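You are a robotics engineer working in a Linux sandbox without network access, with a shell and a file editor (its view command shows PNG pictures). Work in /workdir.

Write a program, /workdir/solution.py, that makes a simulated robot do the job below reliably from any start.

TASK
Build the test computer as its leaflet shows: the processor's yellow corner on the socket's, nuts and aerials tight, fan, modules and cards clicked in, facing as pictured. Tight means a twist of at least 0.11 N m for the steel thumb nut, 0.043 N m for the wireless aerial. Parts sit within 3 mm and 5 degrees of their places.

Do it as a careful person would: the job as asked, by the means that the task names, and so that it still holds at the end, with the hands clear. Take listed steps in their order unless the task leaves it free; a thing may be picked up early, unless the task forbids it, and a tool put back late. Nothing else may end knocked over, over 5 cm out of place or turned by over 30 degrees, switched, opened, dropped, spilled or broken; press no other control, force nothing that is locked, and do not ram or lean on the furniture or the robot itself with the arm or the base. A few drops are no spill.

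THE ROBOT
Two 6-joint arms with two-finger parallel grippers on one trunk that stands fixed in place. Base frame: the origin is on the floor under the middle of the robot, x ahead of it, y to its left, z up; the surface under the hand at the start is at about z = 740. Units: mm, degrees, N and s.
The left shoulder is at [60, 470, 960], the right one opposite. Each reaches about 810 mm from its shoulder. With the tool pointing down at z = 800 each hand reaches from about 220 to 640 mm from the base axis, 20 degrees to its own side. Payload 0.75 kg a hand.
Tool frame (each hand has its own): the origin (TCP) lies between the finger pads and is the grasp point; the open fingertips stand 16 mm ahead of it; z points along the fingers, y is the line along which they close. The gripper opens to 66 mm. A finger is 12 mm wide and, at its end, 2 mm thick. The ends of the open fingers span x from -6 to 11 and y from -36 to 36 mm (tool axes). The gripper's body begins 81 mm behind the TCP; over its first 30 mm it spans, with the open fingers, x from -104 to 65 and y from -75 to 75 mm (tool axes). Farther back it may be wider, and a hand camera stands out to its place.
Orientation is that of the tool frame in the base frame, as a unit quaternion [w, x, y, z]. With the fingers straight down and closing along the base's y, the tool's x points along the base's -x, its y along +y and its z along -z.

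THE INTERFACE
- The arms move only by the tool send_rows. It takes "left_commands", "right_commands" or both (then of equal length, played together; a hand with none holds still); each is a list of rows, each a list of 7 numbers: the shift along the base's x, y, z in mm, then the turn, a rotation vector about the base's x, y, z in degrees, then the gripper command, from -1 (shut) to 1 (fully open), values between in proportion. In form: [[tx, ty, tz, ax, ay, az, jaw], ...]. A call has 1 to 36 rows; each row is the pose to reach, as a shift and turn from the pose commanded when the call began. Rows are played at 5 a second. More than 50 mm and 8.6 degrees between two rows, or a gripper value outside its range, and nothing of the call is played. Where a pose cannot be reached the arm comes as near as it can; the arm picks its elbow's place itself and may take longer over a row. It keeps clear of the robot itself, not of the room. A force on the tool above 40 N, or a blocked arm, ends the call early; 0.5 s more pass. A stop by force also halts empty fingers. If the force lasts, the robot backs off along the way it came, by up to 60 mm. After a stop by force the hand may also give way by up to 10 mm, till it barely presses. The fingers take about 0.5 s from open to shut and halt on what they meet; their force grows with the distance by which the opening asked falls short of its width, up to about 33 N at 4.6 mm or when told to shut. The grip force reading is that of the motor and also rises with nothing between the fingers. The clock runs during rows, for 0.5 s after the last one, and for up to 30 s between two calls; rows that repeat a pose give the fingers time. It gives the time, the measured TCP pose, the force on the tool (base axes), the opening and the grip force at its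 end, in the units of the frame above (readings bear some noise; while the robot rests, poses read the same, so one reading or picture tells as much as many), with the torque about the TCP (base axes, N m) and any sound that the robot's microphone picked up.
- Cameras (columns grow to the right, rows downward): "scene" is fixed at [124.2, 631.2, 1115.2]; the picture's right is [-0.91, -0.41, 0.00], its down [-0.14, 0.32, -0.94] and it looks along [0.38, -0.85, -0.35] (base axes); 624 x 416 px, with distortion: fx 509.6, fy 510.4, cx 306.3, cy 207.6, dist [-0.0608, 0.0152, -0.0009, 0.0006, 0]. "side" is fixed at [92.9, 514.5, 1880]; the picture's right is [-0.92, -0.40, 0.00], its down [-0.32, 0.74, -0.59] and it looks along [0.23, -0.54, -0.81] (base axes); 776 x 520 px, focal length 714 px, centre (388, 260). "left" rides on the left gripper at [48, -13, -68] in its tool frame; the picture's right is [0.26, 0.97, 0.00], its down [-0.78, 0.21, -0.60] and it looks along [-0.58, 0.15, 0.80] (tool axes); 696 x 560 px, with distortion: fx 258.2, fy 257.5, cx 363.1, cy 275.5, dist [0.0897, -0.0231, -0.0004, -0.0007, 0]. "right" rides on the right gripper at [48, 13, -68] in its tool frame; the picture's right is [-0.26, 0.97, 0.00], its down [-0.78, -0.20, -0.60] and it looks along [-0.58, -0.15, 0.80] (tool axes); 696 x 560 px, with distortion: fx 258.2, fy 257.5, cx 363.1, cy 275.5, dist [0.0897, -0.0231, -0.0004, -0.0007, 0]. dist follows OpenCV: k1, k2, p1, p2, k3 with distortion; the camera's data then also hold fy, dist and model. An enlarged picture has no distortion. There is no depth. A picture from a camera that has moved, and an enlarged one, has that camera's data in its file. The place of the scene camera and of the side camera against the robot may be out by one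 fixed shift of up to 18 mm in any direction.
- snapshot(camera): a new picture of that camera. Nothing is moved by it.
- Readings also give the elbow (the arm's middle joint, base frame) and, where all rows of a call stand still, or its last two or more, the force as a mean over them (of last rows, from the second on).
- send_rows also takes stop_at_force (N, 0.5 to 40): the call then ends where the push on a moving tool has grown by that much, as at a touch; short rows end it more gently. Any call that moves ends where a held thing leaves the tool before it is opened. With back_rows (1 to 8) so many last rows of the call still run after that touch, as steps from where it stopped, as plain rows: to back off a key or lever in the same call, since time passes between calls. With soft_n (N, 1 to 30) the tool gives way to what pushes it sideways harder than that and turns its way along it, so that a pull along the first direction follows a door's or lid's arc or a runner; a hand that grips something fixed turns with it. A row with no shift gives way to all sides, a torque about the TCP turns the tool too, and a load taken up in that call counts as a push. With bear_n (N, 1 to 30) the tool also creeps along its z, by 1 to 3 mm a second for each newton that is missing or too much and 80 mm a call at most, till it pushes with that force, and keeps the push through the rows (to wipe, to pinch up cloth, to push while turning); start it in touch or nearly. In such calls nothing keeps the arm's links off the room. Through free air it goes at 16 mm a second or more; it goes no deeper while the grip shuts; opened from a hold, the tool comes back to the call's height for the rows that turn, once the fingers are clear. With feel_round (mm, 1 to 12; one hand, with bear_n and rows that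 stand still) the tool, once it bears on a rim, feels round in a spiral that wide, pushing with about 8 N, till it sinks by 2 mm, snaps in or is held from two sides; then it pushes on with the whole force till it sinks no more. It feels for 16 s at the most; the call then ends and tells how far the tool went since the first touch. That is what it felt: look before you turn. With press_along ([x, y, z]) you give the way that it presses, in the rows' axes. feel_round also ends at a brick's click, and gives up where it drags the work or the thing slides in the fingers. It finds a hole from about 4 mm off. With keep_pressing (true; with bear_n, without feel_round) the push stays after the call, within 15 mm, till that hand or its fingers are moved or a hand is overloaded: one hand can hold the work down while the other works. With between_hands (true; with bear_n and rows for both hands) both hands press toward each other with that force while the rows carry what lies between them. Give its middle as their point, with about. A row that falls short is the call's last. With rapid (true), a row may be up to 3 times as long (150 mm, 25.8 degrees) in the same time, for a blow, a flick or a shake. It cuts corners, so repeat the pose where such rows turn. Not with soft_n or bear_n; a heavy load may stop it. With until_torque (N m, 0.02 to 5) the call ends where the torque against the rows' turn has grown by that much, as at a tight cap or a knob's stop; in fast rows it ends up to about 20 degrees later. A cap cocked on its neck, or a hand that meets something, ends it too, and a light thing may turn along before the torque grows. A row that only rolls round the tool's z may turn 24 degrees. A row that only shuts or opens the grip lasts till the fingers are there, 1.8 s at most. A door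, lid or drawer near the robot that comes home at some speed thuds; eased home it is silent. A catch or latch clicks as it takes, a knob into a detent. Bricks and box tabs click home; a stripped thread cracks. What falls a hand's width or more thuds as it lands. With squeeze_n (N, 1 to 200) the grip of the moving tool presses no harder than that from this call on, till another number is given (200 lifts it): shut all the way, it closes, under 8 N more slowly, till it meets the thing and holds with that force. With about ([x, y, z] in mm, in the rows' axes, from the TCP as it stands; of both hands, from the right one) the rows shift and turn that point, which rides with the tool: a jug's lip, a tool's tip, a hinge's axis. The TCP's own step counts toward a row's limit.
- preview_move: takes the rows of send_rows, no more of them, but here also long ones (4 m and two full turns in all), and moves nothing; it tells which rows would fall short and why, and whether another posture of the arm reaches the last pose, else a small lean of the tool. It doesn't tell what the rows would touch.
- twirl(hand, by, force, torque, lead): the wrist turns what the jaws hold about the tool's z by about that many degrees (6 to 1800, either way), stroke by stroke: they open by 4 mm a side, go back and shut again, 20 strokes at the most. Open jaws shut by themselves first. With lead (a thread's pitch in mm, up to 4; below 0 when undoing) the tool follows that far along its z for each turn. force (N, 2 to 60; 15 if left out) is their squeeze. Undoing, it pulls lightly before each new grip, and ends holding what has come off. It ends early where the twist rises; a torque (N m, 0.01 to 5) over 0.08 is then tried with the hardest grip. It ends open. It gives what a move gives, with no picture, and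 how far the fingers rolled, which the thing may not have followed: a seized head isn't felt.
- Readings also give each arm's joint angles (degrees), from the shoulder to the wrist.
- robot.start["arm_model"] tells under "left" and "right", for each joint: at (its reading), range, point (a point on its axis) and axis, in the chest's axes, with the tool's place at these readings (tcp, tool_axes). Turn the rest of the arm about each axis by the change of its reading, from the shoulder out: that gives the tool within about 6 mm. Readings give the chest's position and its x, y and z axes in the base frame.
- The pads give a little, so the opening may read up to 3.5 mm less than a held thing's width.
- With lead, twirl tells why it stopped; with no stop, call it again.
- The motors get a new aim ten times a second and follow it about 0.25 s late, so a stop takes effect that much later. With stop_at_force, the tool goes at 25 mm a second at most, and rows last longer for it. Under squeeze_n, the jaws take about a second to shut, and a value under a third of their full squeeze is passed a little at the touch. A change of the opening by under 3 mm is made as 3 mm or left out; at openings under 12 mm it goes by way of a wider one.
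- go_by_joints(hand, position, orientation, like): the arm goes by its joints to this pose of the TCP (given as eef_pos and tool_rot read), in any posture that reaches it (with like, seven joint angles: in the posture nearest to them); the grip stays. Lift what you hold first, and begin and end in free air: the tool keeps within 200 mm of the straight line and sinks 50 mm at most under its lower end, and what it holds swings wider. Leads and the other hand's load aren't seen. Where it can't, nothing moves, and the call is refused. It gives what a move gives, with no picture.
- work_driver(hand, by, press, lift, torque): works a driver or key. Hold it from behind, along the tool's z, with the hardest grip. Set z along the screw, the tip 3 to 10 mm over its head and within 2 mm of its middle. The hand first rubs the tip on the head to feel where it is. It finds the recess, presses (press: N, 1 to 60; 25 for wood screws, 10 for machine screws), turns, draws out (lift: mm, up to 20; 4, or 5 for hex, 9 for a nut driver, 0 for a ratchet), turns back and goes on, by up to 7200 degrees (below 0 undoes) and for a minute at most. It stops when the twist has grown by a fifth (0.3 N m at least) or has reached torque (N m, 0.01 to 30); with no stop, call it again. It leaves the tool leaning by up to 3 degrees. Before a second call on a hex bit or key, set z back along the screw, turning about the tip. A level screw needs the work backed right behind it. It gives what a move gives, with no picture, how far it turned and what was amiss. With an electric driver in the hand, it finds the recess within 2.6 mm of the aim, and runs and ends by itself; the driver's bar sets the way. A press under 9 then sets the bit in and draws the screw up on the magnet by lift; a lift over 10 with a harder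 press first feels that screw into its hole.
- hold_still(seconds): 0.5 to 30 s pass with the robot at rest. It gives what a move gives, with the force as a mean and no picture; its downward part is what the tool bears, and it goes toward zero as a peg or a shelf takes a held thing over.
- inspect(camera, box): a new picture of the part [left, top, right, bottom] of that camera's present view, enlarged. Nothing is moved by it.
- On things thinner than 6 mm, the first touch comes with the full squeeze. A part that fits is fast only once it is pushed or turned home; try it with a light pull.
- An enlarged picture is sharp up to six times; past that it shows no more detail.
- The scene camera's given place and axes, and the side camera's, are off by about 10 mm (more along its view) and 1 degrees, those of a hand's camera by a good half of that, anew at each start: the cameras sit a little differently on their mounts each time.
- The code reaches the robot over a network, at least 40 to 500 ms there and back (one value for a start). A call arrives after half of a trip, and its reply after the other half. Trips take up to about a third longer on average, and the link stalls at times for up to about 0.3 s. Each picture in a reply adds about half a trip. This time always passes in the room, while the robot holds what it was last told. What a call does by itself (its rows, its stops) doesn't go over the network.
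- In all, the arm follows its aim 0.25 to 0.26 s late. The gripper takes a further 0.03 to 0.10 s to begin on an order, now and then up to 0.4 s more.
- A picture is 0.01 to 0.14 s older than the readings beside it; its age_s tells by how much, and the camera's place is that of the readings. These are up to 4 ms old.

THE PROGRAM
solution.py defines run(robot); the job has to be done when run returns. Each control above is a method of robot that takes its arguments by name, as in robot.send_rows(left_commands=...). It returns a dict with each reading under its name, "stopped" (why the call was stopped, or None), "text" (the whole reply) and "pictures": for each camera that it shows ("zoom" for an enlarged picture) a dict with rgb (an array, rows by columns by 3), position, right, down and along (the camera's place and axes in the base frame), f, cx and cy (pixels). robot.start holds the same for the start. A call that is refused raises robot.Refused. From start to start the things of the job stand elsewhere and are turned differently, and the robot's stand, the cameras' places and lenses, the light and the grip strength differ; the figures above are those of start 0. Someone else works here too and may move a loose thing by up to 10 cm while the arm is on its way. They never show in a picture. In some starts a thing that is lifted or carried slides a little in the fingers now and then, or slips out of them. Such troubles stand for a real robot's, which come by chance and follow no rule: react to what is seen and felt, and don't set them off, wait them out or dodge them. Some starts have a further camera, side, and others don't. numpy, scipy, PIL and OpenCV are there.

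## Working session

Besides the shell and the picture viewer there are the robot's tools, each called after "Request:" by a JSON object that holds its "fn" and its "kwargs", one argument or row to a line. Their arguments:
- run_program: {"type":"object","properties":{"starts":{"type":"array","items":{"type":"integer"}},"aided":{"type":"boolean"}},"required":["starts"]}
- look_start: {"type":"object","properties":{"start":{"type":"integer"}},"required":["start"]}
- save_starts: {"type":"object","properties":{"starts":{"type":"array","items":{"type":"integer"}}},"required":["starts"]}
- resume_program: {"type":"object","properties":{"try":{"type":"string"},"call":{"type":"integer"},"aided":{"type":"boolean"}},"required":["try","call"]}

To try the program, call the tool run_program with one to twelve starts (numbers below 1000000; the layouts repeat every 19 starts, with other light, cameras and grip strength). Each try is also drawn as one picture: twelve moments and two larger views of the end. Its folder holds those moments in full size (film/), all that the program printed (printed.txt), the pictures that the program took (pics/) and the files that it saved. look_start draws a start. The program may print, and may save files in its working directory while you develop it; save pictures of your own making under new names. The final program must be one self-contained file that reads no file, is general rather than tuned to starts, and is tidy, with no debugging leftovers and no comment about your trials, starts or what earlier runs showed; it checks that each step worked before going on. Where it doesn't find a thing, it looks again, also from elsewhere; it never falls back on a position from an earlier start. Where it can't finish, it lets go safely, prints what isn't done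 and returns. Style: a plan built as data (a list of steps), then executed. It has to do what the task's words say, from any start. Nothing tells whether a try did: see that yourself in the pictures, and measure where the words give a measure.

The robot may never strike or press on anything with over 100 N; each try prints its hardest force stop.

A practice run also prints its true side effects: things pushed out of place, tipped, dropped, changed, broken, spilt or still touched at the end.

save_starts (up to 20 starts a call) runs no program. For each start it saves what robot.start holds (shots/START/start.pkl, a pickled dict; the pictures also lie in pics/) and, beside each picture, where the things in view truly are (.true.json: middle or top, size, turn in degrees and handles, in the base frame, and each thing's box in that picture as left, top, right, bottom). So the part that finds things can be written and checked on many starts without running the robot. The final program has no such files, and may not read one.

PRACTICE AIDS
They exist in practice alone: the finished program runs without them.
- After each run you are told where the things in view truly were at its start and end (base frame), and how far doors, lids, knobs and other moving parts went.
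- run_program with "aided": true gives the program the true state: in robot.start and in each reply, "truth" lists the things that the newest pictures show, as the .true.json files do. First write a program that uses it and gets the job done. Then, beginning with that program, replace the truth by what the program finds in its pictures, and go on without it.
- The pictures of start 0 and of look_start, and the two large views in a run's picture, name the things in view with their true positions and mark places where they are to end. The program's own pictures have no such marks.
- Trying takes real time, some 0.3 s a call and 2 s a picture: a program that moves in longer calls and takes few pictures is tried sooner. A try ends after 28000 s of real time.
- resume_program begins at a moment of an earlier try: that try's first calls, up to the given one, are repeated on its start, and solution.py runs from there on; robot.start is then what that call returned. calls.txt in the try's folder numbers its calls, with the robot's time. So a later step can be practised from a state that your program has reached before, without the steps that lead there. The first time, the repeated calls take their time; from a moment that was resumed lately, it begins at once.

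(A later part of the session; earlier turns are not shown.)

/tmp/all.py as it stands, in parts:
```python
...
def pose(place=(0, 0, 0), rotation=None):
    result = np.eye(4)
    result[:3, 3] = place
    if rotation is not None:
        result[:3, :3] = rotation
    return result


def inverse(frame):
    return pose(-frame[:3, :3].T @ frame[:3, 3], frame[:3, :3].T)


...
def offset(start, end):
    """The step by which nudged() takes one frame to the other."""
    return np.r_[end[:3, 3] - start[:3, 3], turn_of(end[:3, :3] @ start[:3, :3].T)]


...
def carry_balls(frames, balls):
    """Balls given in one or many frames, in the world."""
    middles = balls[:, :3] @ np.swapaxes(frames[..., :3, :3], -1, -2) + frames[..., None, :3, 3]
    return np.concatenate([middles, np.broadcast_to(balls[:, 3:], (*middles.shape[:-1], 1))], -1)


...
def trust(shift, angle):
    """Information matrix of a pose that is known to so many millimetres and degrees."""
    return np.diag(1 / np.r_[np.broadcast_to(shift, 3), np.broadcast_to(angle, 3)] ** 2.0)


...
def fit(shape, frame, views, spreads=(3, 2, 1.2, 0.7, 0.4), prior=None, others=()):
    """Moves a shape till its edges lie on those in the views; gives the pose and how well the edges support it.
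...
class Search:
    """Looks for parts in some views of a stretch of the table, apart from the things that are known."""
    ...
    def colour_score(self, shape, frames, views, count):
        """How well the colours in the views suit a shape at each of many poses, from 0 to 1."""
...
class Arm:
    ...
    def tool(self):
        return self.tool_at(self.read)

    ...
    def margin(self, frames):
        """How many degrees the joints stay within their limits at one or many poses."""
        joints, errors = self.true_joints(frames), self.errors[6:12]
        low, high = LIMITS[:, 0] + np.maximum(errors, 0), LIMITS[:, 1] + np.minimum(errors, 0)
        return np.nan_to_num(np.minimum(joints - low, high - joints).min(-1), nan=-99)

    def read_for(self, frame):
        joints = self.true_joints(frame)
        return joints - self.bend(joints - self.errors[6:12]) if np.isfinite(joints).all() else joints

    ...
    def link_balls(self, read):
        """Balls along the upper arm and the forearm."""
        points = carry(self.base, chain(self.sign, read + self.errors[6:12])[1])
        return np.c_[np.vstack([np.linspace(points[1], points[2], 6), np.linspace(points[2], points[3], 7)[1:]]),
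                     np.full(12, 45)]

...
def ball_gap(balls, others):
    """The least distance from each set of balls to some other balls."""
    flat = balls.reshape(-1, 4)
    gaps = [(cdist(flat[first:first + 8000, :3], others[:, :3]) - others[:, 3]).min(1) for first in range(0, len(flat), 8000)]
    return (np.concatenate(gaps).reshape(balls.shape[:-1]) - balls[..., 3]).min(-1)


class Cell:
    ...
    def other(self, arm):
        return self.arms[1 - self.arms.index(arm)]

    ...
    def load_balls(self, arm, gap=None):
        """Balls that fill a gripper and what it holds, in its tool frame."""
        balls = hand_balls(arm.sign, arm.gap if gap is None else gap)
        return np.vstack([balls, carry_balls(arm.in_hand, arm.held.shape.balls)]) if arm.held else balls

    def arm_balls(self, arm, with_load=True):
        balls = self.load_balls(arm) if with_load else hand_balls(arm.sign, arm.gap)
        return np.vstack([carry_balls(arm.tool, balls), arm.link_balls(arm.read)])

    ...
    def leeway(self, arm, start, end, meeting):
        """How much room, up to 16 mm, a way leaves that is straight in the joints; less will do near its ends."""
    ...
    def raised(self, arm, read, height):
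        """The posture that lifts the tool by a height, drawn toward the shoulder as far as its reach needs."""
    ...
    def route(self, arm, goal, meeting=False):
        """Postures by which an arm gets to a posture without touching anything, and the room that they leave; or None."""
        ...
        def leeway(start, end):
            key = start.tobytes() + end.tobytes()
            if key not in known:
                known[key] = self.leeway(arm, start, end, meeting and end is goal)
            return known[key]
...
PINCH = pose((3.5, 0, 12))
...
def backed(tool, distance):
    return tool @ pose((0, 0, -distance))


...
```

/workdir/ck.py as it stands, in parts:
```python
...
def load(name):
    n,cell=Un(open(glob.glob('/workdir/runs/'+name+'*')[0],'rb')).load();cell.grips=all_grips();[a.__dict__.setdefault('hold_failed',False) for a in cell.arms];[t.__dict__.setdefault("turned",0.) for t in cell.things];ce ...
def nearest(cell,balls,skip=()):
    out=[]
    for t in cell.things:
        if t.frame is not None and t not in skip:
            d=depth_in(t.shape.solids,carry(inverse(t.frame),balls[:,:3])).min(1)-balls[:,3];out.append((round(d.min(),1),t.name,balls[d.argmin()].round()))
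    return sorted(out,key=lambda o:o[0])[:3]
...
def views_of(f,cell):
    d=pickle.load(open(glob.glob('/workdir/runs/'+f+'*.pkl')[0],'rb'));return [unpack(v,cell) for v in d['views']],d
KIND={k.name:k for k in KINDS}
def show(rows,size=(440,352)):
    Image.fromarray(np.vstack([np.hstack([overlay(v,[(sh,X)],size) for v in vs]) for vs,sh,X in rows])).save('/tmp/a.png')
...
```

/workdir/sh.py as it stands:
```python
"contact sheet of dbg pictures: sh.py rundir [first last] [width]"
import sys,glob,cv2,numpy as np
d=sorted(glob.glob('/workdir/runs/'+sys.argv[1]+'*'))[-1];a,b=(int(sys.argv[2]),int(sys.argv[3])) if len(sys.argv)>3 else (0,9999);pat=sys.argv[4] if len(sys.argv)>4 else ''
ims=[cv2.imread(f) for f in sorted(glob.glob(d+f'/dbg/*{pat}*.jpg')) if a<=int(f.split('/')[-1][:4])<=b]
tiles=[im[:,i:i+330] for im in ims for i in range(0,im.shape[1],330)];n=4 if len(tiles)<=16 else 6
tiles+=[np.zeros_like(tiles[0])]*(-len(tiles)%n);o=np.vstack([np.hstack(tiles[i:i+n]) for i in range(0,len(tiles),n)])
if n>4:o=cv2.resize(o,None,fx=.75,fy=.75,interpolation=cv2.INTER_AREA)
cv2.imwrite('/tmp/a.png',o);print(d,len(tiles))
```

```bash
cd /workdir && cat > t.py <<'E'
from ck import *
cell=load('041_start42/ck_0784')
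L,R=cell.arms
for a in cell.arms: print(a.side,a.read,a.tool[:3,3],a.tool[:3,2],a.gap,a.held and a.held.name, a.margin(a.tool))
for a in cell.arms:
    print(a.side,'room',nearest(cell,carry_balls(a.tool,cell.load_balls(a)),[R.held]))
    o=cell.arm_balls(cell.other(a))
    print(' to other',ball_gap(carry_balls(a.tool,cell.load_balls(a))[None],o), 'links',ball_gap(a.link_balls(a.read)[None],o[o[:,3]>4]))
    print(' route rest',cell.route(a,a.rest))
    for h in (40,90,160): print(h,cell.leeway(a,a.aim,cell.raised(a,a.aim,h),False))
    print(' back',[cell.leeway(a,a.aim,a.read_for(backed(a.tool,b)),False) for b in (20,40,80) if a.margin(backed(a.tool,b))>-5],[a.margin(backed(a.tool,b)) for b in (20,40,80)])
E
./py t.py; ./py sh.py 041_start42 755 784; tail -n +1 runs/041_start42/moves.txt | awk '$1>=776 && $1<=784{print $1,$2,$12,$13,$14,$15,$16,$17}'
```

```text
left [  79.05   35.08  101.53  -99.25   48.46 -111.84] [-112.54    5.12  138.93] [ 0.86 -0.35 -0.36] 16.9 None 33.20382716284266
right [ 33.94  31.68 118.24 120.1   51.81 141.6 ] [-39.8  -70.53 118.31] [ 0.22  0.92 -0.33] 5.9 memory stick 23.39525345813186
left room [(np.float64(12.8), 'deck', array([-220.,   44.,  124.,   27.])), (np.float64(92.1), 'mainboard', array([-124.,    8.,  126.,    5.])), (np.float64(96.7), 'thumb nut', array([-104.,   -2.,  125.,    1.]))]
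 to other [10.53] links [166.98]
 route rest None
40 0.0
90 0.0
160 0.0
 back [np.float64(9.24084276407337), np.float64(8.489243000951106), np.float64(8.55341578743706)] [np.float64(35.47021722683115), np.float64(36.54545213419203), np.float64(31.741670301043726)]
right room [(np.float64(41.9), 'sound card', array([ -76., -178.,  102.,   27.])), (np.float64(44.2), 'mainboard', array([ -76., -178.,  102.,   27.])), (np.float64(46.9), 'thumb nut', array([-59.,  13., 108.,   4.]))]
 to other [10.53] links [198.8]
 route rest None
40 0.0
90 0.0
160 0.0
 back [np.float64(0.0), np.float64(0.0), np.float64(0.0)] [np.float64(23.518038689826398), np.float64(23.460885510514345), np.float64(22.792923811955944)]
/workdir/runs/041_start42 8
778.000 -1.000 79.102 35.065 101.869 -99.530 48.573 -111.657
```

View /tmp/a.png

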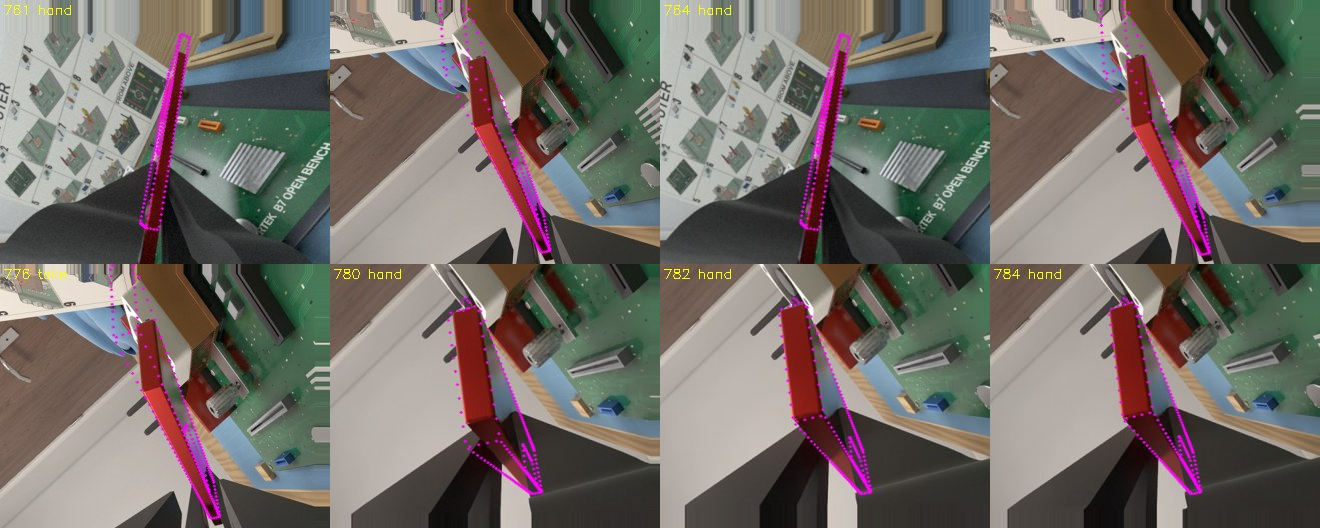

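```bash
cd /workdir && cat tmeasure.py; cat src/d_fit.py src/c_view.py; sed -n 1,200p src/n_scene.py
```

```text
"replay saved in-hand measurements with made-up slides: tmeasure.py rundir first last [kind]"
from ck import *
import time,ck
run=sys.argv[1];cell=load(run+'/ck_');rows=[]
for f in sorted(glob.glob(f'runs/{run}/dbg/*_hand.pkl')):
    if not int(sys.argv[2])<=int(f[-13:-9])<=int(sys.argv[3]): continue
    line=[]
    for _ in (0,):
      out=[];ref=None;t0=time.time();rng=np.random.default_rng(1)
      for k in range(3):
        vs,d=views_of(f[5:-4],cell);arm=vs[0].arm;kind=KIND[d['kind']]
        part=Thing(kind.name,kind.shape,d['tool']@d['in_hand'],kind)
        class A: pass
        a=A();a.local=np.eye(4);a.tool=d['tool'];a.grip=d['grip'];a.in_hand=d['in_hand'] if k==0 else PINCH@nudged(np.eye(4),rng.normal(size=6)*[3,0,4,0,6,0])@inverse(PINCH)@ref
        part.holder=a;vs[0].arm=a;ck.hiders=lambda c,p:d['others']
        s=measure(cell,part,vs)
        if k==0: ref=a.in_hand;out.append(f'{s:.2f} {offset(np.eye(4),inverse(PINCH)@ref@d["grip"]@PINCH)[[0,2,4]].round(1)}');X=part.frame
        else: out.append(f'{spread_between(kind.shape,ref,a.in_hand):.1f}')
      line+=out+['|']
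    rows.append(([v.close or v for v in (vs*2)[:2]],kind.shape,X))
    print(f[-13:-9],d['kind'][:8],len(vs),*line)
show(rows[:2],(600,480))
from c_view import *


def trust(shift, angle):
    """Information matrix of a pose that is known to so many millimetres and degrees."""
    return np.diag(1 / np.r_[np.broadcast_to(shift, 3), np.broadcast_to(angle, 3)] ** 2.0)


def scatter_about(place, shift, angle):
    """Covariance, at the origin, of a pose that is known to so many millimetres and degrees at a place."""
    return about(place) @ np.linalg.inv(trust(shift, angle)) @ about(place).T


def fit(shape, frame, views, spreads=(3, 2, 1.2, 0.7, 0.4), prior=None, others=()):
    """Moves a shape till its edges lie on those in the views; gives the pose and how well the edges support it.

    Each view may see the shape shifted by about its doubt, and by a hundredth of the distance along its line of sight.
    """
    aim, belief = prior or (frame, trust(30, 30))
    rays = [0.01 * (frame[:3, 3] - view.camera[:3, 3]) for view in views]
    belief = block_diag(belief, *[np.linalg.inv(view.doubt ** 2 * np.eye(3) + np.outer(ray, ray))
                                  for view, ray in zip(views, rays)])
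    support, slips = 0.0, np.zeros((len(views), 3))
    for spread in spreads:
        found = [Edges(view, shape, shifted(frame, slip), 2.5 * spread, others) for view, slip in zip(views, slips)]
        for _ in range(3 if any(edges.count for edges in found) else 0):
            information, pull, worths = belief.copy(), belief @ np.r_[offset(frame, aim), -slips.ravel()], []
            for index, edges in enumerate(found):
                if edges.count:
                    way, worth, slopes = edges.match(shifted(frame, slips[index]), spread)
                    noise = max(0.5, 0.35 * spread * edges.scale)
                    weight = edges.weights * worth / (noise ** 2 + way ** 2) * 0.3
                    slopes = np.c_[slopes, np.kron(np.eye(len(views))[index], slopes[:, :3])]
                    information += slopes.T @ (slopes * weight[:, None])
                    pull += slopes.T @ (weight * way)
                    worths.append(worth * edges.rarity)
            step = np.linalg.solve(information, pull)
            frame, slips = nudged(frame, step[:6]), slips + step[6:].reshape(-1, 3)
            support = np.concatenate(worths).mean()
    return frame, support
from b_shape import *


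# ---------------------------------------------------------------- pictures and fitting

def sample(image, pixels):
    pixels = np.asarray(pixels, np.float32)
    flat = pixels.reshape(-1, 2)
    padded = np.resize(flat, (len(flat) // 256 + 1, 256, 2))
    values = cv2.remap(image, padded, None, cv2.INTER_LINEAR, borderMode=cv2.BORDER_REPLICATE)
    return values.reshape(-1, *image.shape[2:])[:len(flat)].reshape(*pixels.shape[:-1], *image.shape[2:])


def stroke_scores(strokes, pixels, tangents):
    """What View.strokes holds at some pixels, for edges that run along the tangents."""
    way = np.round(np.arctan2(tangents[..., 1], tangents[..., 0]) * 8 / np.pi).astype(int) % 8
    columns, rows = np.moveaxis(np.clip(pixels + 0.5, 0, np.array(strokes.shape[:0:-1]) - 1).astype(int), -1, 0)
    return strokes[way, rows, columns]


class View:
    """A picture with its lens, the pose of its camera and the pixels that the fingers leave free."""

    def __init__(self, picture, camera):
        self.camera = camera
        self.rgb = picture["rgb"]
        self.focal = np.array([picture["f"], picture.get("fy", picture["f"])], float)
        self.centre = np.array([picture["cx"], picture["cy"]], float)
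        self.lens = np.array(picture.get("dist", np.zeros(5)), float)
        self.size = np.array(self.rgb.shape[1::-1])
        self.free = np.ones(self.rgb.shape[:2], np.float32)
        self.smooth = cv2.GaussianBlur(self.rgb.astype(np.float32), (0, 0), 0.7)
        self.mat, self.materials, self.close, self.doubt = None, None, None, 0.05

    def pixels(self, local):
        """Pixels of points that are given in the camera's frame."""
        depth = np.maximum(local[..., 2], 1e-3)
        x, y = local[..., 0] / depth, local[..., 1] / depth
        if self.lens.any():
            k1, k2, p1, p2, k3 = self.lens
            r = np.minimum(x * x + y * y, 3.2)
            grow = 1 + r * (k1 + r * (k2 + r * k3))
            x, y = (x * grow + 2 * p1 * x * y + p2 * (r + 2 * x * x), y * grow + p1 * (r + 2 * y * y) + 2 * p2 * x * y)
        return np.clip(np.stack([x, y], -1) * self.focal + self.centre, -1e4, 1e4)

    def project(self, points):
        return self.pixels(carry(inverse(self.camera), points))

    def rays(self, pixels):
        """Directions, in the world, in which pixels look."""
        flat = (np.asarray(pixels, float).reshape(-1, 2) - self.centre) / self.focal
        guess = flat.copy()
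        for _ in range(12 if self.lens.any() else 0):
            guess += 0.9 * (flat - (self.pixels(np.c_[guess, np.ones(len(guess))]) - self.centre) / self.focal)
        return unit(np.c_[guess, np.ones(len(guess))]) @ self.camera[:3, :3].T

    def on_level(self, pixels, level):
        rays = self.rays(pixels)
        return self.camera[:3, 3] + rays * ((level - self.camera[2, 3]) / np.minimum(rays[:, 2], -1e-3))[:, None]

    def shows(self, pixels, border=3):
        inside = ((pixels >= border) & (pixels < self.size - 1 - border)).all(-1)
        return inside & (sample(self.free, pixels) > 0.9) if inside.any() else inside

    def sharpest(self, point):
        """The enlarged picture that goes with this one, if it shows a point; else this one."""
        if self.close is None:
            return self
        return self.close if (np.abs(self.close.project(point) / self.close.size - 0.5) < 0.4).all() else self

    def strokes(self, reach):
        """For each of eight directions, how much of an edge runs that way within reach of each pixel."""
        shade = np.log(self.smooth + 12)
        right, down = cv2.Sobel(shade, -1, 1, 0, scale=1 / 8), cv2.Sobel(shade, -1, 0, 1, scale=1 / 8)
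        rr, rd, dd = (right * right).mean(2), (right * down).mean(2), (down * down).mean(2)
        maps = []
        for angle in np.arange(8) * np.pi / 8:
            along = np.abs(rr * np.cos(angle) ** 2 + rd * np.sin(2 * angle) + dd * np.sin(angle) ** 2)
            rise = np.maximum(np.sqrt(np.abs(rr + dd - along)) - 1.5 * np.sqrt(along) - 0.005, 0).astype(np.float32)
            wide = cv2.dilate(rise / (rise + 0.03) * self.free, np.ones((2 * reach + 1, 2 * reach + 1)))
            maps.append(cv2.GaussianBlur(wide, (0, 0), 0.7 * reach))
        return np.stack(maps)

    def slopes(self, frame, points):
        """Pixels of a frame's points, and how they move as the frame is nudged."""
        to_camera = inverse(self.camera)
        lever = points @ frame[:3, :3].T
        local = carry(to_camera, lever + frame[:3, 3])
        pixels = self.pixels(local)
        by_shift = np.stack([self.pixels(local + 0.01 * axis) - pixels for axis in to_camera[:3, :3].T], -1) / 0.01
        return pixels, np.concatenate([by_shift, np.radians(np.cross(lever[:, None], by_shift))], -1)


class Edges:
    """The steps in brightness or colour that lie across a shape's edges in one view."""

    def __init__(self, view, shape, frame, reach, others=()):
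        eye = view.camera[:3, 3]
        points, along, rim = shape.outline(carry(inverse(frame), eye))
        world = carry(frame, points)
        pixels = view.project(world)
        tangent = view.project(world + 0.1 * along @ frame[:3, :3].T) - pixels
        scale = view.focal[0] / norm(world - eye, axis=1)
        keep = view.shows(pixels) & (norm(tangent, axis=1) > 0.025 * scale)
        for solids, place in others:
            if keep.any():
                back = inverse(place)
                keep[keep] = ~hides(solids, carry(back, eye), carry(back, world[keep]))
        self.view, self.points, self.rim, self.pixels = view, points[keep], rim[keep], pixels[keep]
        self.count = keep.sum()
        if not self.count:
            return
        self.scale = np.median(scale[keep])
        tangent = unit(tangent[keep])
        self.normals = tangent[:, ::-1] * [1, -1]
        self.rarity = self._rarity(tangent)
        self.weights = self._uncrowded(tangent) * self.rarity
        span = np.ceil(np.clip(reach * self.scale, 2, 60)) + 2
        steps = np.arange(-span, span + 0.1, 0.5)
        line = self.pixels[:, None] + steps[:, None] * self.normals[:, None]
        wide = np.clip(0.3 * shape.spacing * self.scale, 0.7, 2.5)
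        profile = sum(sample(view.smooth, line + side * wide * tangent[:, None]) for side in (-1, 0, 1)) / 3
        rise = np.sqrt(((profile[:, 3:] - profile[:, :-3]) ** 2).mean(2))
        before, here, after = rise[:, :-2], rise[:, 1:-1], rise[:, 2:]
        peak = (here > before) & (here >= after) & view.shows(line[:, 2:-3], 1)
        self.places = steps[2:-3] + 0.25 + 0.25 * (before - after) / np.minimum(before + after - 2 * here, -1e-6)
        contrast = np.maximum(here - 1.2, 0) / (2.5 + 0.03 * profile[:, 2:-3].mean(2))
        self.strength = peak * contrast / (1 + contrast)

    def _rarity(self, tangent):
        """More weight for edges that run a way that few others do, such as the ends of a long thing."""
        squares = (tangent @ tangent[::1 + self.count // 80].T) ** 2
        rarity = ((squares ** 4).mean(1) + 0.01) ** -0.65
        return rarity / rarity.mean()

    def _uncrowded(self, tangent):
        """Less weight for edges that run too close beside each other to be told apart."""
        weights = np.ones(self.count)
        one, other = cKDTree(self.pixels).query_pairs(6, output_type="ndarray").T
        across = np.abs(((self.pixels[one] - self.pixels[other]) * self.normals[one]).sum(1))
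        close = (across > 0.6) & (across < 3) & (np.abs((tangent[one] * tangent[other]).sum(1)) > 0.97)
        weights[one[close]] = weights[other[close]] = 0.25
        return weights

    def match(self, frame, spread):
        """For each edge point: the way to its likeliest step, that step's worth, and the point's slopes."""
        pixels, slopes = self.view.slopes(frame, self.points)
        way = self.places - ((pixels - self.pixels) * self.normals).sum(1, keepdims=True)
        worth = self.strength * np.exp(-0.5 * (way / max(spread * self.scale, 0.9)) ** 2)
        best = np.arange(self.count), worth.argmax(1)
        return way[best], worth[best], (slopes * self.normals[..., None]).sum(1)
from m_grips import *


# ---------------------------------------------------------------- keeping track of the parts

SURE = 0.3
LEAFLET = Shape([box(0, 0, 1, 420, 0, 297)], spacing=10)


def find_leaflet(views):
    """The leaflet and the room behind it; all the room in which it may lean, if it does not show."""
    lean = pose((-96.4, 0, 5.2), ry(30))
    outline = carry(pose((290, 10, 0)) @ lean, LEAFLET.edges[:, 0])
    views = sorted(views, key=lambda view: -view.shows(view.project(outline)).sum())[:6]
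    frames = np.array([pose((x, y, 0), rz(yaw)) @ lean
                       for x, y, yaw in grid(range(235, 350, 5), range(-50, 80, 6), np.arange(-15, 16, 1.5))])
    scores = Search(views, [], []).edge_score(LEAFLET, frames, views, 60)
    frame, support = max((fit(LEAFLET, frame, views, (4, 2.5, 1.5), (frame, trust((10, 10, 1), (0.5, 0.5, 3))))
                          for frame in frames[np.argsort(-scores)[:4]]), key=lambda found: found[1])
    if support < 0.45:
        return Thing("leaflet", leaflet_shape(), np.eye(4), veil=0.6)
    return Thing("leaflet", Shape([box(47, 0, 100, 426, -10, 300)], spacing=30), frame, veil=0.4)


def search_in(cell, views, without=(), *stretch):
    """A search in some views, in which all things but some are known."""
    known = [thing for thing in cell.things if thing.frame is not None and thing not in (UNSEEN, *without)]
    return Search(views, [(thing.shape, thing.frame) for thing in known],
                  [(FLOOR, np.eye(4), 0.6)] + [(thing.shape, thing.frame, thing.veil) for thing in known], *stretch)


def take_stock(cell):
    """Looks round and finds all the parts."""
    try:
        views = look_round(cell)
    except Setback:
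        views = look_round(cell)
    cell.things = [Thing("mainboard", MAINBOARD, np.eye(4), veil=0.4, fitted=True),
                   Thing("tray", TRAY, np.eye(4), veil=1),
                   Thing("deck", DECK, cell.arms[0].base, veil=1), find_leaflet(views)]
    search, doubtful = search_in(cell, views), []
    for kind in KINDS:
        sureness, frame = search.find(kind)
        cell.things.append(Thing(kind.name, kind.shape, frame, kind))
        if frame is not None:
            search.take(kind.shape, frame)
        if sureness < SURE:
            doubtful.append(cell.things[-1])
    for part in doubtful:
        with watchful(cell), contextlib.suppress(Setback):
            locate(cell, part)


@contextlib.contextmanager
def watchful(cell):
    """Keeps the hands above anything that may lie on the table unseen."""
    cell.things.append(UNSEEN)
    try:
        yield
    finally:
        cell.things.remove(UNSEEN)


def visible_share(cell, arm, eyes, points, part):
    """For each eye, the share of some points that neither the things nor the other arm hide."""
    rays = unit(eyes[:, None] - points)
    steps = np.r_[6:40:6, 45:130:14, 150:260:25][:, None]
    probes = np.insert(points[:, None] + steps * rays[:, :, None], 3, 0, axis=-1)
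    free = cell.room(probes, [part, UNSEEN]).min(-1) > 0
    return (free & (ball_gap(probes, cell.arm_balls(cell.other(arm), False)) > 1)).mean(1)


def vantage(cell, arms, part, points, eyes=(), steep=0.0):
    """Takes a hand to where its camera sees some points of a part well, and from another side than some eyes do."""
    target, options = points.mean(0), []
    for arm in arms:
        frames = np.concatenate([viewpoints(cell, arm, target, distance, (0, 18, 35, 50), room=14).reshape(-1, 4, 4)
                                 for distance in (190, 240, 300, 370)])
        if len(frames):
            frames = frames[ball_gap(carry_balls(frames, coarse_hand(OPEN)), cell.arm_balls(cell.other(arm))) > 25]
        if not len(frames):
            continue
        cameras = (frames @ arm.eye)[:, :3, 3]
        sides = unit(cameras - target)
        novelty = np.minimum(cdist(sides, unit(np.array(eyes) - target)).min(1), 1) if len(eyes) else 0
        worth = novelty + steep * sides[:, 2] - 0.003 * norm(cameras - target, axis=1) - 0.0003 * effort(arm, frames)
        worth += 0.1 * cell.whims(len(frames)) - 0.5 * np.exp(-arm.margin(frames) / 6)
        if part.holder:
            worth += np.minimum(specks_in_sight(frames @ arm.eye), 50) / 60
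        some = np.argsort(-worth)[:260]
        worth = worth[some] + 2.5 * visible_share(cell, arm, cameras[some], points, part)
        options += [(worth[index], arm, frames[some[index]]) for index in np.argsort(-worth)[:24:4]]
    for _, arm, frame in sorted(options, key=lambda option: -option[0]):
        way = cell.route(arm, arm.read_for(frame))
        if way is not None:
            cell.follow(arm, way)
            return arm
    return None


def examine(cell, part, arms):
    """Looks at a lying part from several sides, and fits it there or nearby; gives how sure that is."""
    views, sureness = [], 0
    for count in range(1, 5):
        points = carry(part.frame, part.shape.points[pick_some(8, len(part.shape.points))])
        eyes = [view.camera[:3, 3] for view in views]
        arm = (vantage(cell, arms[:1], part, points, eyes, 0.2 if views else 2)
               or vantage(cell, arms[1:], part, points, eyes, 0.2 if views else 2))
        if arm is None:
            break
        views.append(cell.look(arm, part.middle + 1.25 * (carry(part.frame, part.shape.corners) - part.middle)))
        if count >= (3 if part.kind is NUT else 2):
            search = search_in(cell, views, [part], part.middle[:2] - 130, part.middle[:2] + 130)
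            sureness, frame = search.find(part.kind, [part.frame])
            moved = frame is not None and norm(carry(frame, part.shape.middle) - part.middle) > 0.5 * part.shape.radius
            if sureness > 0.6 * SURE:
                part.frame = frame
            if moved or sureness > SURE or sureness < 0.6 * SURE:
                return 0.99 * SURE * (sureness > 0.6 * SURE) if moved else sureness
    return sureness


def seek(cell, part):
    """Looks over the whole table for a part whose place is not known."""
    part.frame, views = None, []
    with watchful(cell):
        for arm in cell.arms:
            cell.make_way(arm)
            views += survey(cell, arm, [(x, -y * arm.sign) for x, y in SPOTS + [(0, 70)]])
    part.frame = search_in(cell, views).find(part.kind)[1]


def locate(cell, part):
    """Makes sure where a lying part is."""
    for attempt in range(5):
        if part.frame is None:
            seek(cell, part)
        if part.frame is not None:
            sureness = examine(cell, part, sorted(cell.arms, key=lambda arm: norm(arm.shoulder - part.middle)))
            if sureness > SURE * (1 - 0.1 * attempt):
                return
            if sureness < 0.6 * SURE:
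                part.frame = None
    raise Setback(f"the {part.name} is not to be found")
```

```bash
cd /workdir && cat > t.py <<'E'
from ck import *
import ck
run='041_start42';cell=load(run+'/ck_0685')
for n in ('0751','0761','0764'):
    vs,d=views_of(f'{run}/dbg/{n}_hand',cell)
    arm=vs[0].arm;kind=KIND[d['kind']]
    X0=d['tool']@d['in_hand']
    sharp=[v.close or v for v in vs]
    print(n,[v.close is not None for v in vs],'in hand',offset(np.eye(4),inverse(PINCH)@d['in_hand']@d['grip']@PINCH))
    out=[]
    for s in range(-30,31,5):
        S=X0@pose((s,0,0));Y,sup=fit(kind.shape,S,sharp,(1.2,.8,.5,.3,.25),(S,trust(3,3)),d['others'])
        c=Search(sharp,[],[],(0,0),(5,5)).colour_score(kind.shape,Y[None],sharp,900)[0]
        print(s,offset(X0,Y)@np.kron(np.eye(2),X0[:3,:3]),f'{sup:.2f} {c:.2f}');out.append((sup*(c+.15),Y))
    if n=='0761': show([(sharp,kind.shape,X0),(sharp,kind.shape,max(out,key=lambda o:o[0])[1])],(600,480))
E
./py t.py
```

```text
0751 [False, True] in hand [ 2.38  0.15 -1.56 -0.32 -6.52 -0.3 ]
-30 [-29.48   0.01   0.72  -0.12  -0.11  -0.09] 0.36 0.49
-25 [-24.89   0.76   0.55   1.16  -0.16  -0.15] 0.34 0.53
-20 [-19.61  -0.02   0.73  -0.17  -0.11  -0.04] 0.35 0.58
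-15 [-13.86   0.89   0.68   1.51  -0.22  -0.25] 0.38 0.61
-10 [-9.64  0.79  0.58  1.28 -0.22 -0.23] 0.38 0.60
-5 [-4.06  0.69  0.58  1.1  -0.24 -0.14] 0.43 0.61
0 [-0.6  -0.02  0.83 -0.31 -0.13  0.01] 0.59 0.68
5 [ 5.7   0.58  0.59  1.01 -0.19 -0.21] 0.37 0.64
10 [11.22  0.69  0.65  1.34 -0.19 -0.3 ] 0.38 0.62
15 [15.3   0.56  0.58  1.11 -0.15 -0.32] 0.35 0.59
20 [19.49  0.62  0.67  1.18 -0.23 -0.29] 0.36 0.56
25 [25.24  0.52  0.62  1.26 -0.15 -0.4 ] 0.34 0.53
30 [30.13  0.61  0.7   0.82 -0.49 -0.11] 0.34 0.52
0761 [False, True] in hand [ 3.41  0.18 -1.63 -0.08 -6.61 -0.01]
-30 [-28.42  -0.29  -1.4    0.53  -0.71  -0.38] 0.39 0.37
-25 [-23.29  -0.33  -1.37   0.41  -0.54  -0.44] 0.40 0.38
-20 [-17.84  -0.55  -1.94  -0.18  -0.62  -0.42] 0.40 0.41
-15 [-14.23  -0.34  -0.99   0.58  -0.48  -0.57] 0.36 0.40
-10 [-8.57 -0.53 -1.38  0.18 -0.85 -0.48] 0.38 0.40
-5 [-4.99 -0.47 -0.91  0.44  0.54 -0.75] 0.41 0.45
0 [ 0.03 -0.49 -0.42  0.46 -0.01 -0.6 ] 0.40 0.45
5 [ 7.32 -0.53 -0.84  0.58 -1.72 -0.13] 0.49 0.45
10 [10.5  -0.57 -0.15  0.51  0.15 -0.65] 0.40 0.45
15 [16.02 -0.5   0.87  0.18 -1.45 -0.05] 0.38 0.47
20 [20.56 -0.75  0.74 -0.67 -1.81 -0.57] 0.37 0.41
25 [25.39 -0.81  0.76 -0.81 -1.75 -0.55] 0.36 0.41
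30 [31.38 -0.83  0.64 -0.61 -2.38 -0.39] 0.41 0.39
0764 [False, True] in hand [ 11.77  -0.3   11.25   0.01 -10.63   0.17]
-30 [-27.11  -0.38   1.01   0.06  -0.37   0.04] 0.53 0.36
-25 [-24.51  -0.23   0.74   0.3   -0.51  -0.08] 0.50 0.38
-20 [-22.65  -0.22   0.16   0.24  -0.86  -0.17] 0.48 0.37
-15 [-13.1   -0.23   1.     0.38  -0.58  -0.11] 0.50 0.38
-10 [-9.55 -0.27  0.04  0.06 -0.76 -0.16] 0.45 0.39
-5 [-5.51 -0.35  0.83  0.14 -0.09 -0.02] 0.50 0.37
0 [ 0.17 -0.26  0.99  0.41 -0.64 -0.13] 0.47 0.39
5 [ 5.38 -0.29  0.62  0.31 -0.98 -0.14] 0.42 0.41
10 [10.26 -0.33  0.93  0.1  -0.31  0.  ] 0.47 0.44
15 [15.57 -0.22  0.93  0.5  -1.03 -0.31] 0.55 0.46
20 [18.6  -0.4   0.51 -0.15 -0.02  0.1 ] 0.54 0.44
25 [25.09 -0.4   0.65 -0.11 -0.08  0.08] 0.50 0.43
30 [30.49 -0.37  0.84 -0.03 -0.    0.07] 0.48 0.40
```

View /tmp/a.png

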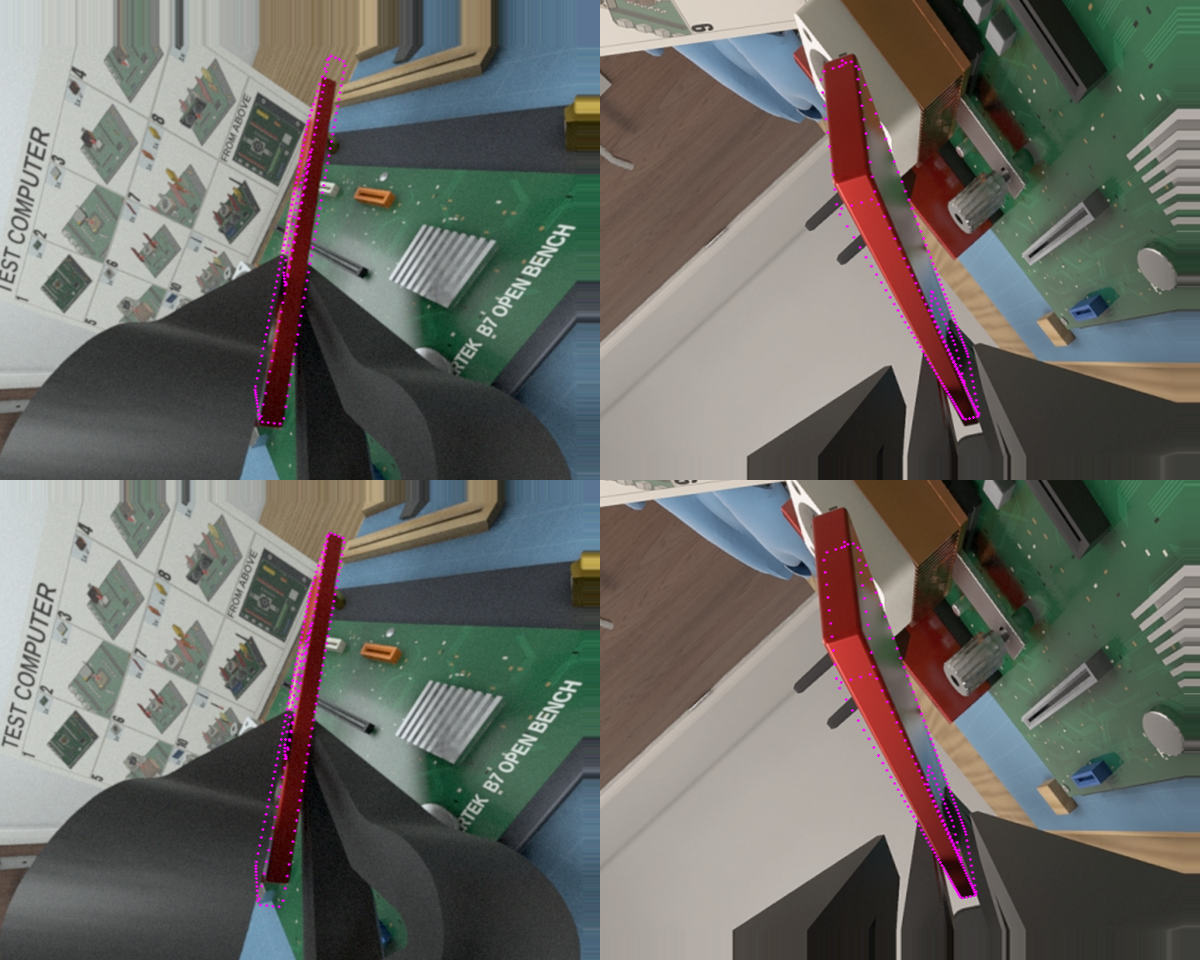

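```bash
cd /workdir && ./py sh.py 041_start53 1576 1620; cp /tmp/a.png /tmp/b.png; awk '$1>=1586 && $1<=1595{printf "%d %d aim",$1,$2; for(i=12;i<=17;i++)printf " %.1f",$i; printf " read-aim"; for(i=0;i<6;i++)printf " %.1f",$(24+i)-$(12+i); print ""}' runs/041_start53/moves.txt; awk '$1>=612 && $1<=643{printf "%d %d aim",$1,$2; for(i=12;i<=17;i++)printf " %.1f",$i; printf " read-aim"; for(i=0;i<6;i++)printf " %.1f",$(24+i)-$(12+i); print ""}' runs/041_start42/moves.txt; sed -n 612,622p runs/041_start42/calls.txt | cut -c1-200; ls runs/041_start42/pics | head -3;  ./py sh.py 041_start42 604 667; ./py -c "
import cv2,numpy as np
a,b=cv2.imread('/tmp/b.png'),cv2.imread('/tmp/a.png');w=max(a.shape[1],b.shape[1])
cv2.imwrite('/tmp/a.png',np.vstack([np.pad(x,((0,0),(0,w-x.shape[1]),(0,0))) for x in (a,b)]))"
```

```text
/workdir/runs/041_start53 12
1588 -1 aim 32.8 32.2 119.5 108.4 64.7 91.6 read-aim -1.5 2.1 1.1 2.0 1.7 -3.0
1589 -1 aim 33.6 32.7 118.7 109.1 64.3 91.7 read-aim -2.0 1.7 0.8 1.6 1.3 -2.1
1590 -1 aim 34.1 33.0 118.3 109.5 64.0 91.7 read-aim -2.3 1.5 0.5 1.3 1.4 -1.5
1591 -1 aim 34.7 33.4 117.8 110.0 63.7 91.7 read-aim -2.8 1.5 0.3 1.0 1.5 -1.0
1592 -1 aim 33.6 32.7 118.7 109.1 64.3 91.7 read-aim -1.6 1.4 0.1 1.1 1.2 -1.1
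1593 -1 aim 34.1 33.0 118.3 109.5 64.0 91.7 read-aim -2.1 1.2 0.2 1.0 1.3 -1.5
1594 -1 aim 34.7 33.4 117.8 110.0 63.7 91.7 read-aim -2.6 1.2 -0.0 0.5 1.5 -1.4
614 1 aim 34.9 29.3 99.4 -2.5 52.2 -54.3 read-aim 0.3 1.2 -0.7 -0.3 -0.0 0.5
616 1 aim 35.0 31.3 99.6 -2.5 49.9 -54.1 read-aim 0.2 1.0 -0.4 -0.5 0.3 0.6
617 1 aim 35.0 32.0 99.7 -2.5 49.1 -54.1 read-aim 0.3 0.6 -0.5 -0.5 0.2 0.7
618 1 aim 35.0 32.5 99.8 -2.5 48.5 -54.1 read-aim 0.3 0.4 -0.4 -0.4 0.5 0.6
619 1 aim 35.0 33.1 99.8 -2.5 47.9 -54.1 read-aim 0.1 0.2 -0.3 -0.2 0.6 0.1
622 1 aim 38.6 37.8 70.6 -20.8 66.5 -43.7 read-aim 0.0 0.1 -0.3 0.0 0.1 -0.2
625 1 aim 2.4 40.9 81.8 52.6 69.6 -113.3 read-aim -0.2 -0.2 0.3 0.0 -0.2 -0.1
628 1 aim 30.2 43.3 57.5 -2.5 80.0 -58.8 read-aim -0.0 -0.3 0.1 0.1 0.3 -0.1
631 1 aim 54.8 35.0 93.3 -61.8 63.1 60.3 read-aim 0.1 -0.2 -0.1 0.2 0.1 -0.4
635 1 aim 34.1 30.9 96.7 -2.5 53.2 -55.0 read-aim 0.0 0.0 0.1 -0.1 -0.0 0.0
637 1 aim 34.1 32.9 97.0 -2.5 51.0 -54.9 read-aim 0.1 -0.0 -0.0 0.0 0.2 0.0
638 1 aim 34.1 33.6 97.1 -2.5 50.2 -54.9 read-aim 0.1 0.0 -0.1 -0.0 0.1 -0.1
639 1 aim 34.1 34.1 97.1 -2.5 49.6 -55.0 read-aim -0.0 0.1 -0.1 -0.0 0.1 0.0
640 1 aim 34.1 34.6 97.2 -2.5 49.1 -55.0 read-aim -0.0 0.0 -0.1 -0.0 -0.1 0.0
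641 1 aim 30.9 40.8 84.9 -2.5 55.2 -58.1 read-aim 0.2 -0.3 0.5 0.1 -0.2 -0.0
642 1 aim 31.2 37.0 85.4 -2.5 58.5 -57.9 read-aim 0.1 -0.2 0.4 -0.2 -0.4 0.1
612 1154.8 s inspect
613 1161.4 s send_rows
614 1165.2 s send_rows
615 1165.3 s snapshot
616 1167.0 s send_rows
617 1168.3 s send_rows
618 1169.5 s send_rows
619 1170.9 s send_rows
620 1173.4 s send_rows
621 1174.2 s go_by_joints
622 1177.7 s send_rows
000_left.json
000_left.png
000_right.json
/workdir/runs/041_start42 12
```

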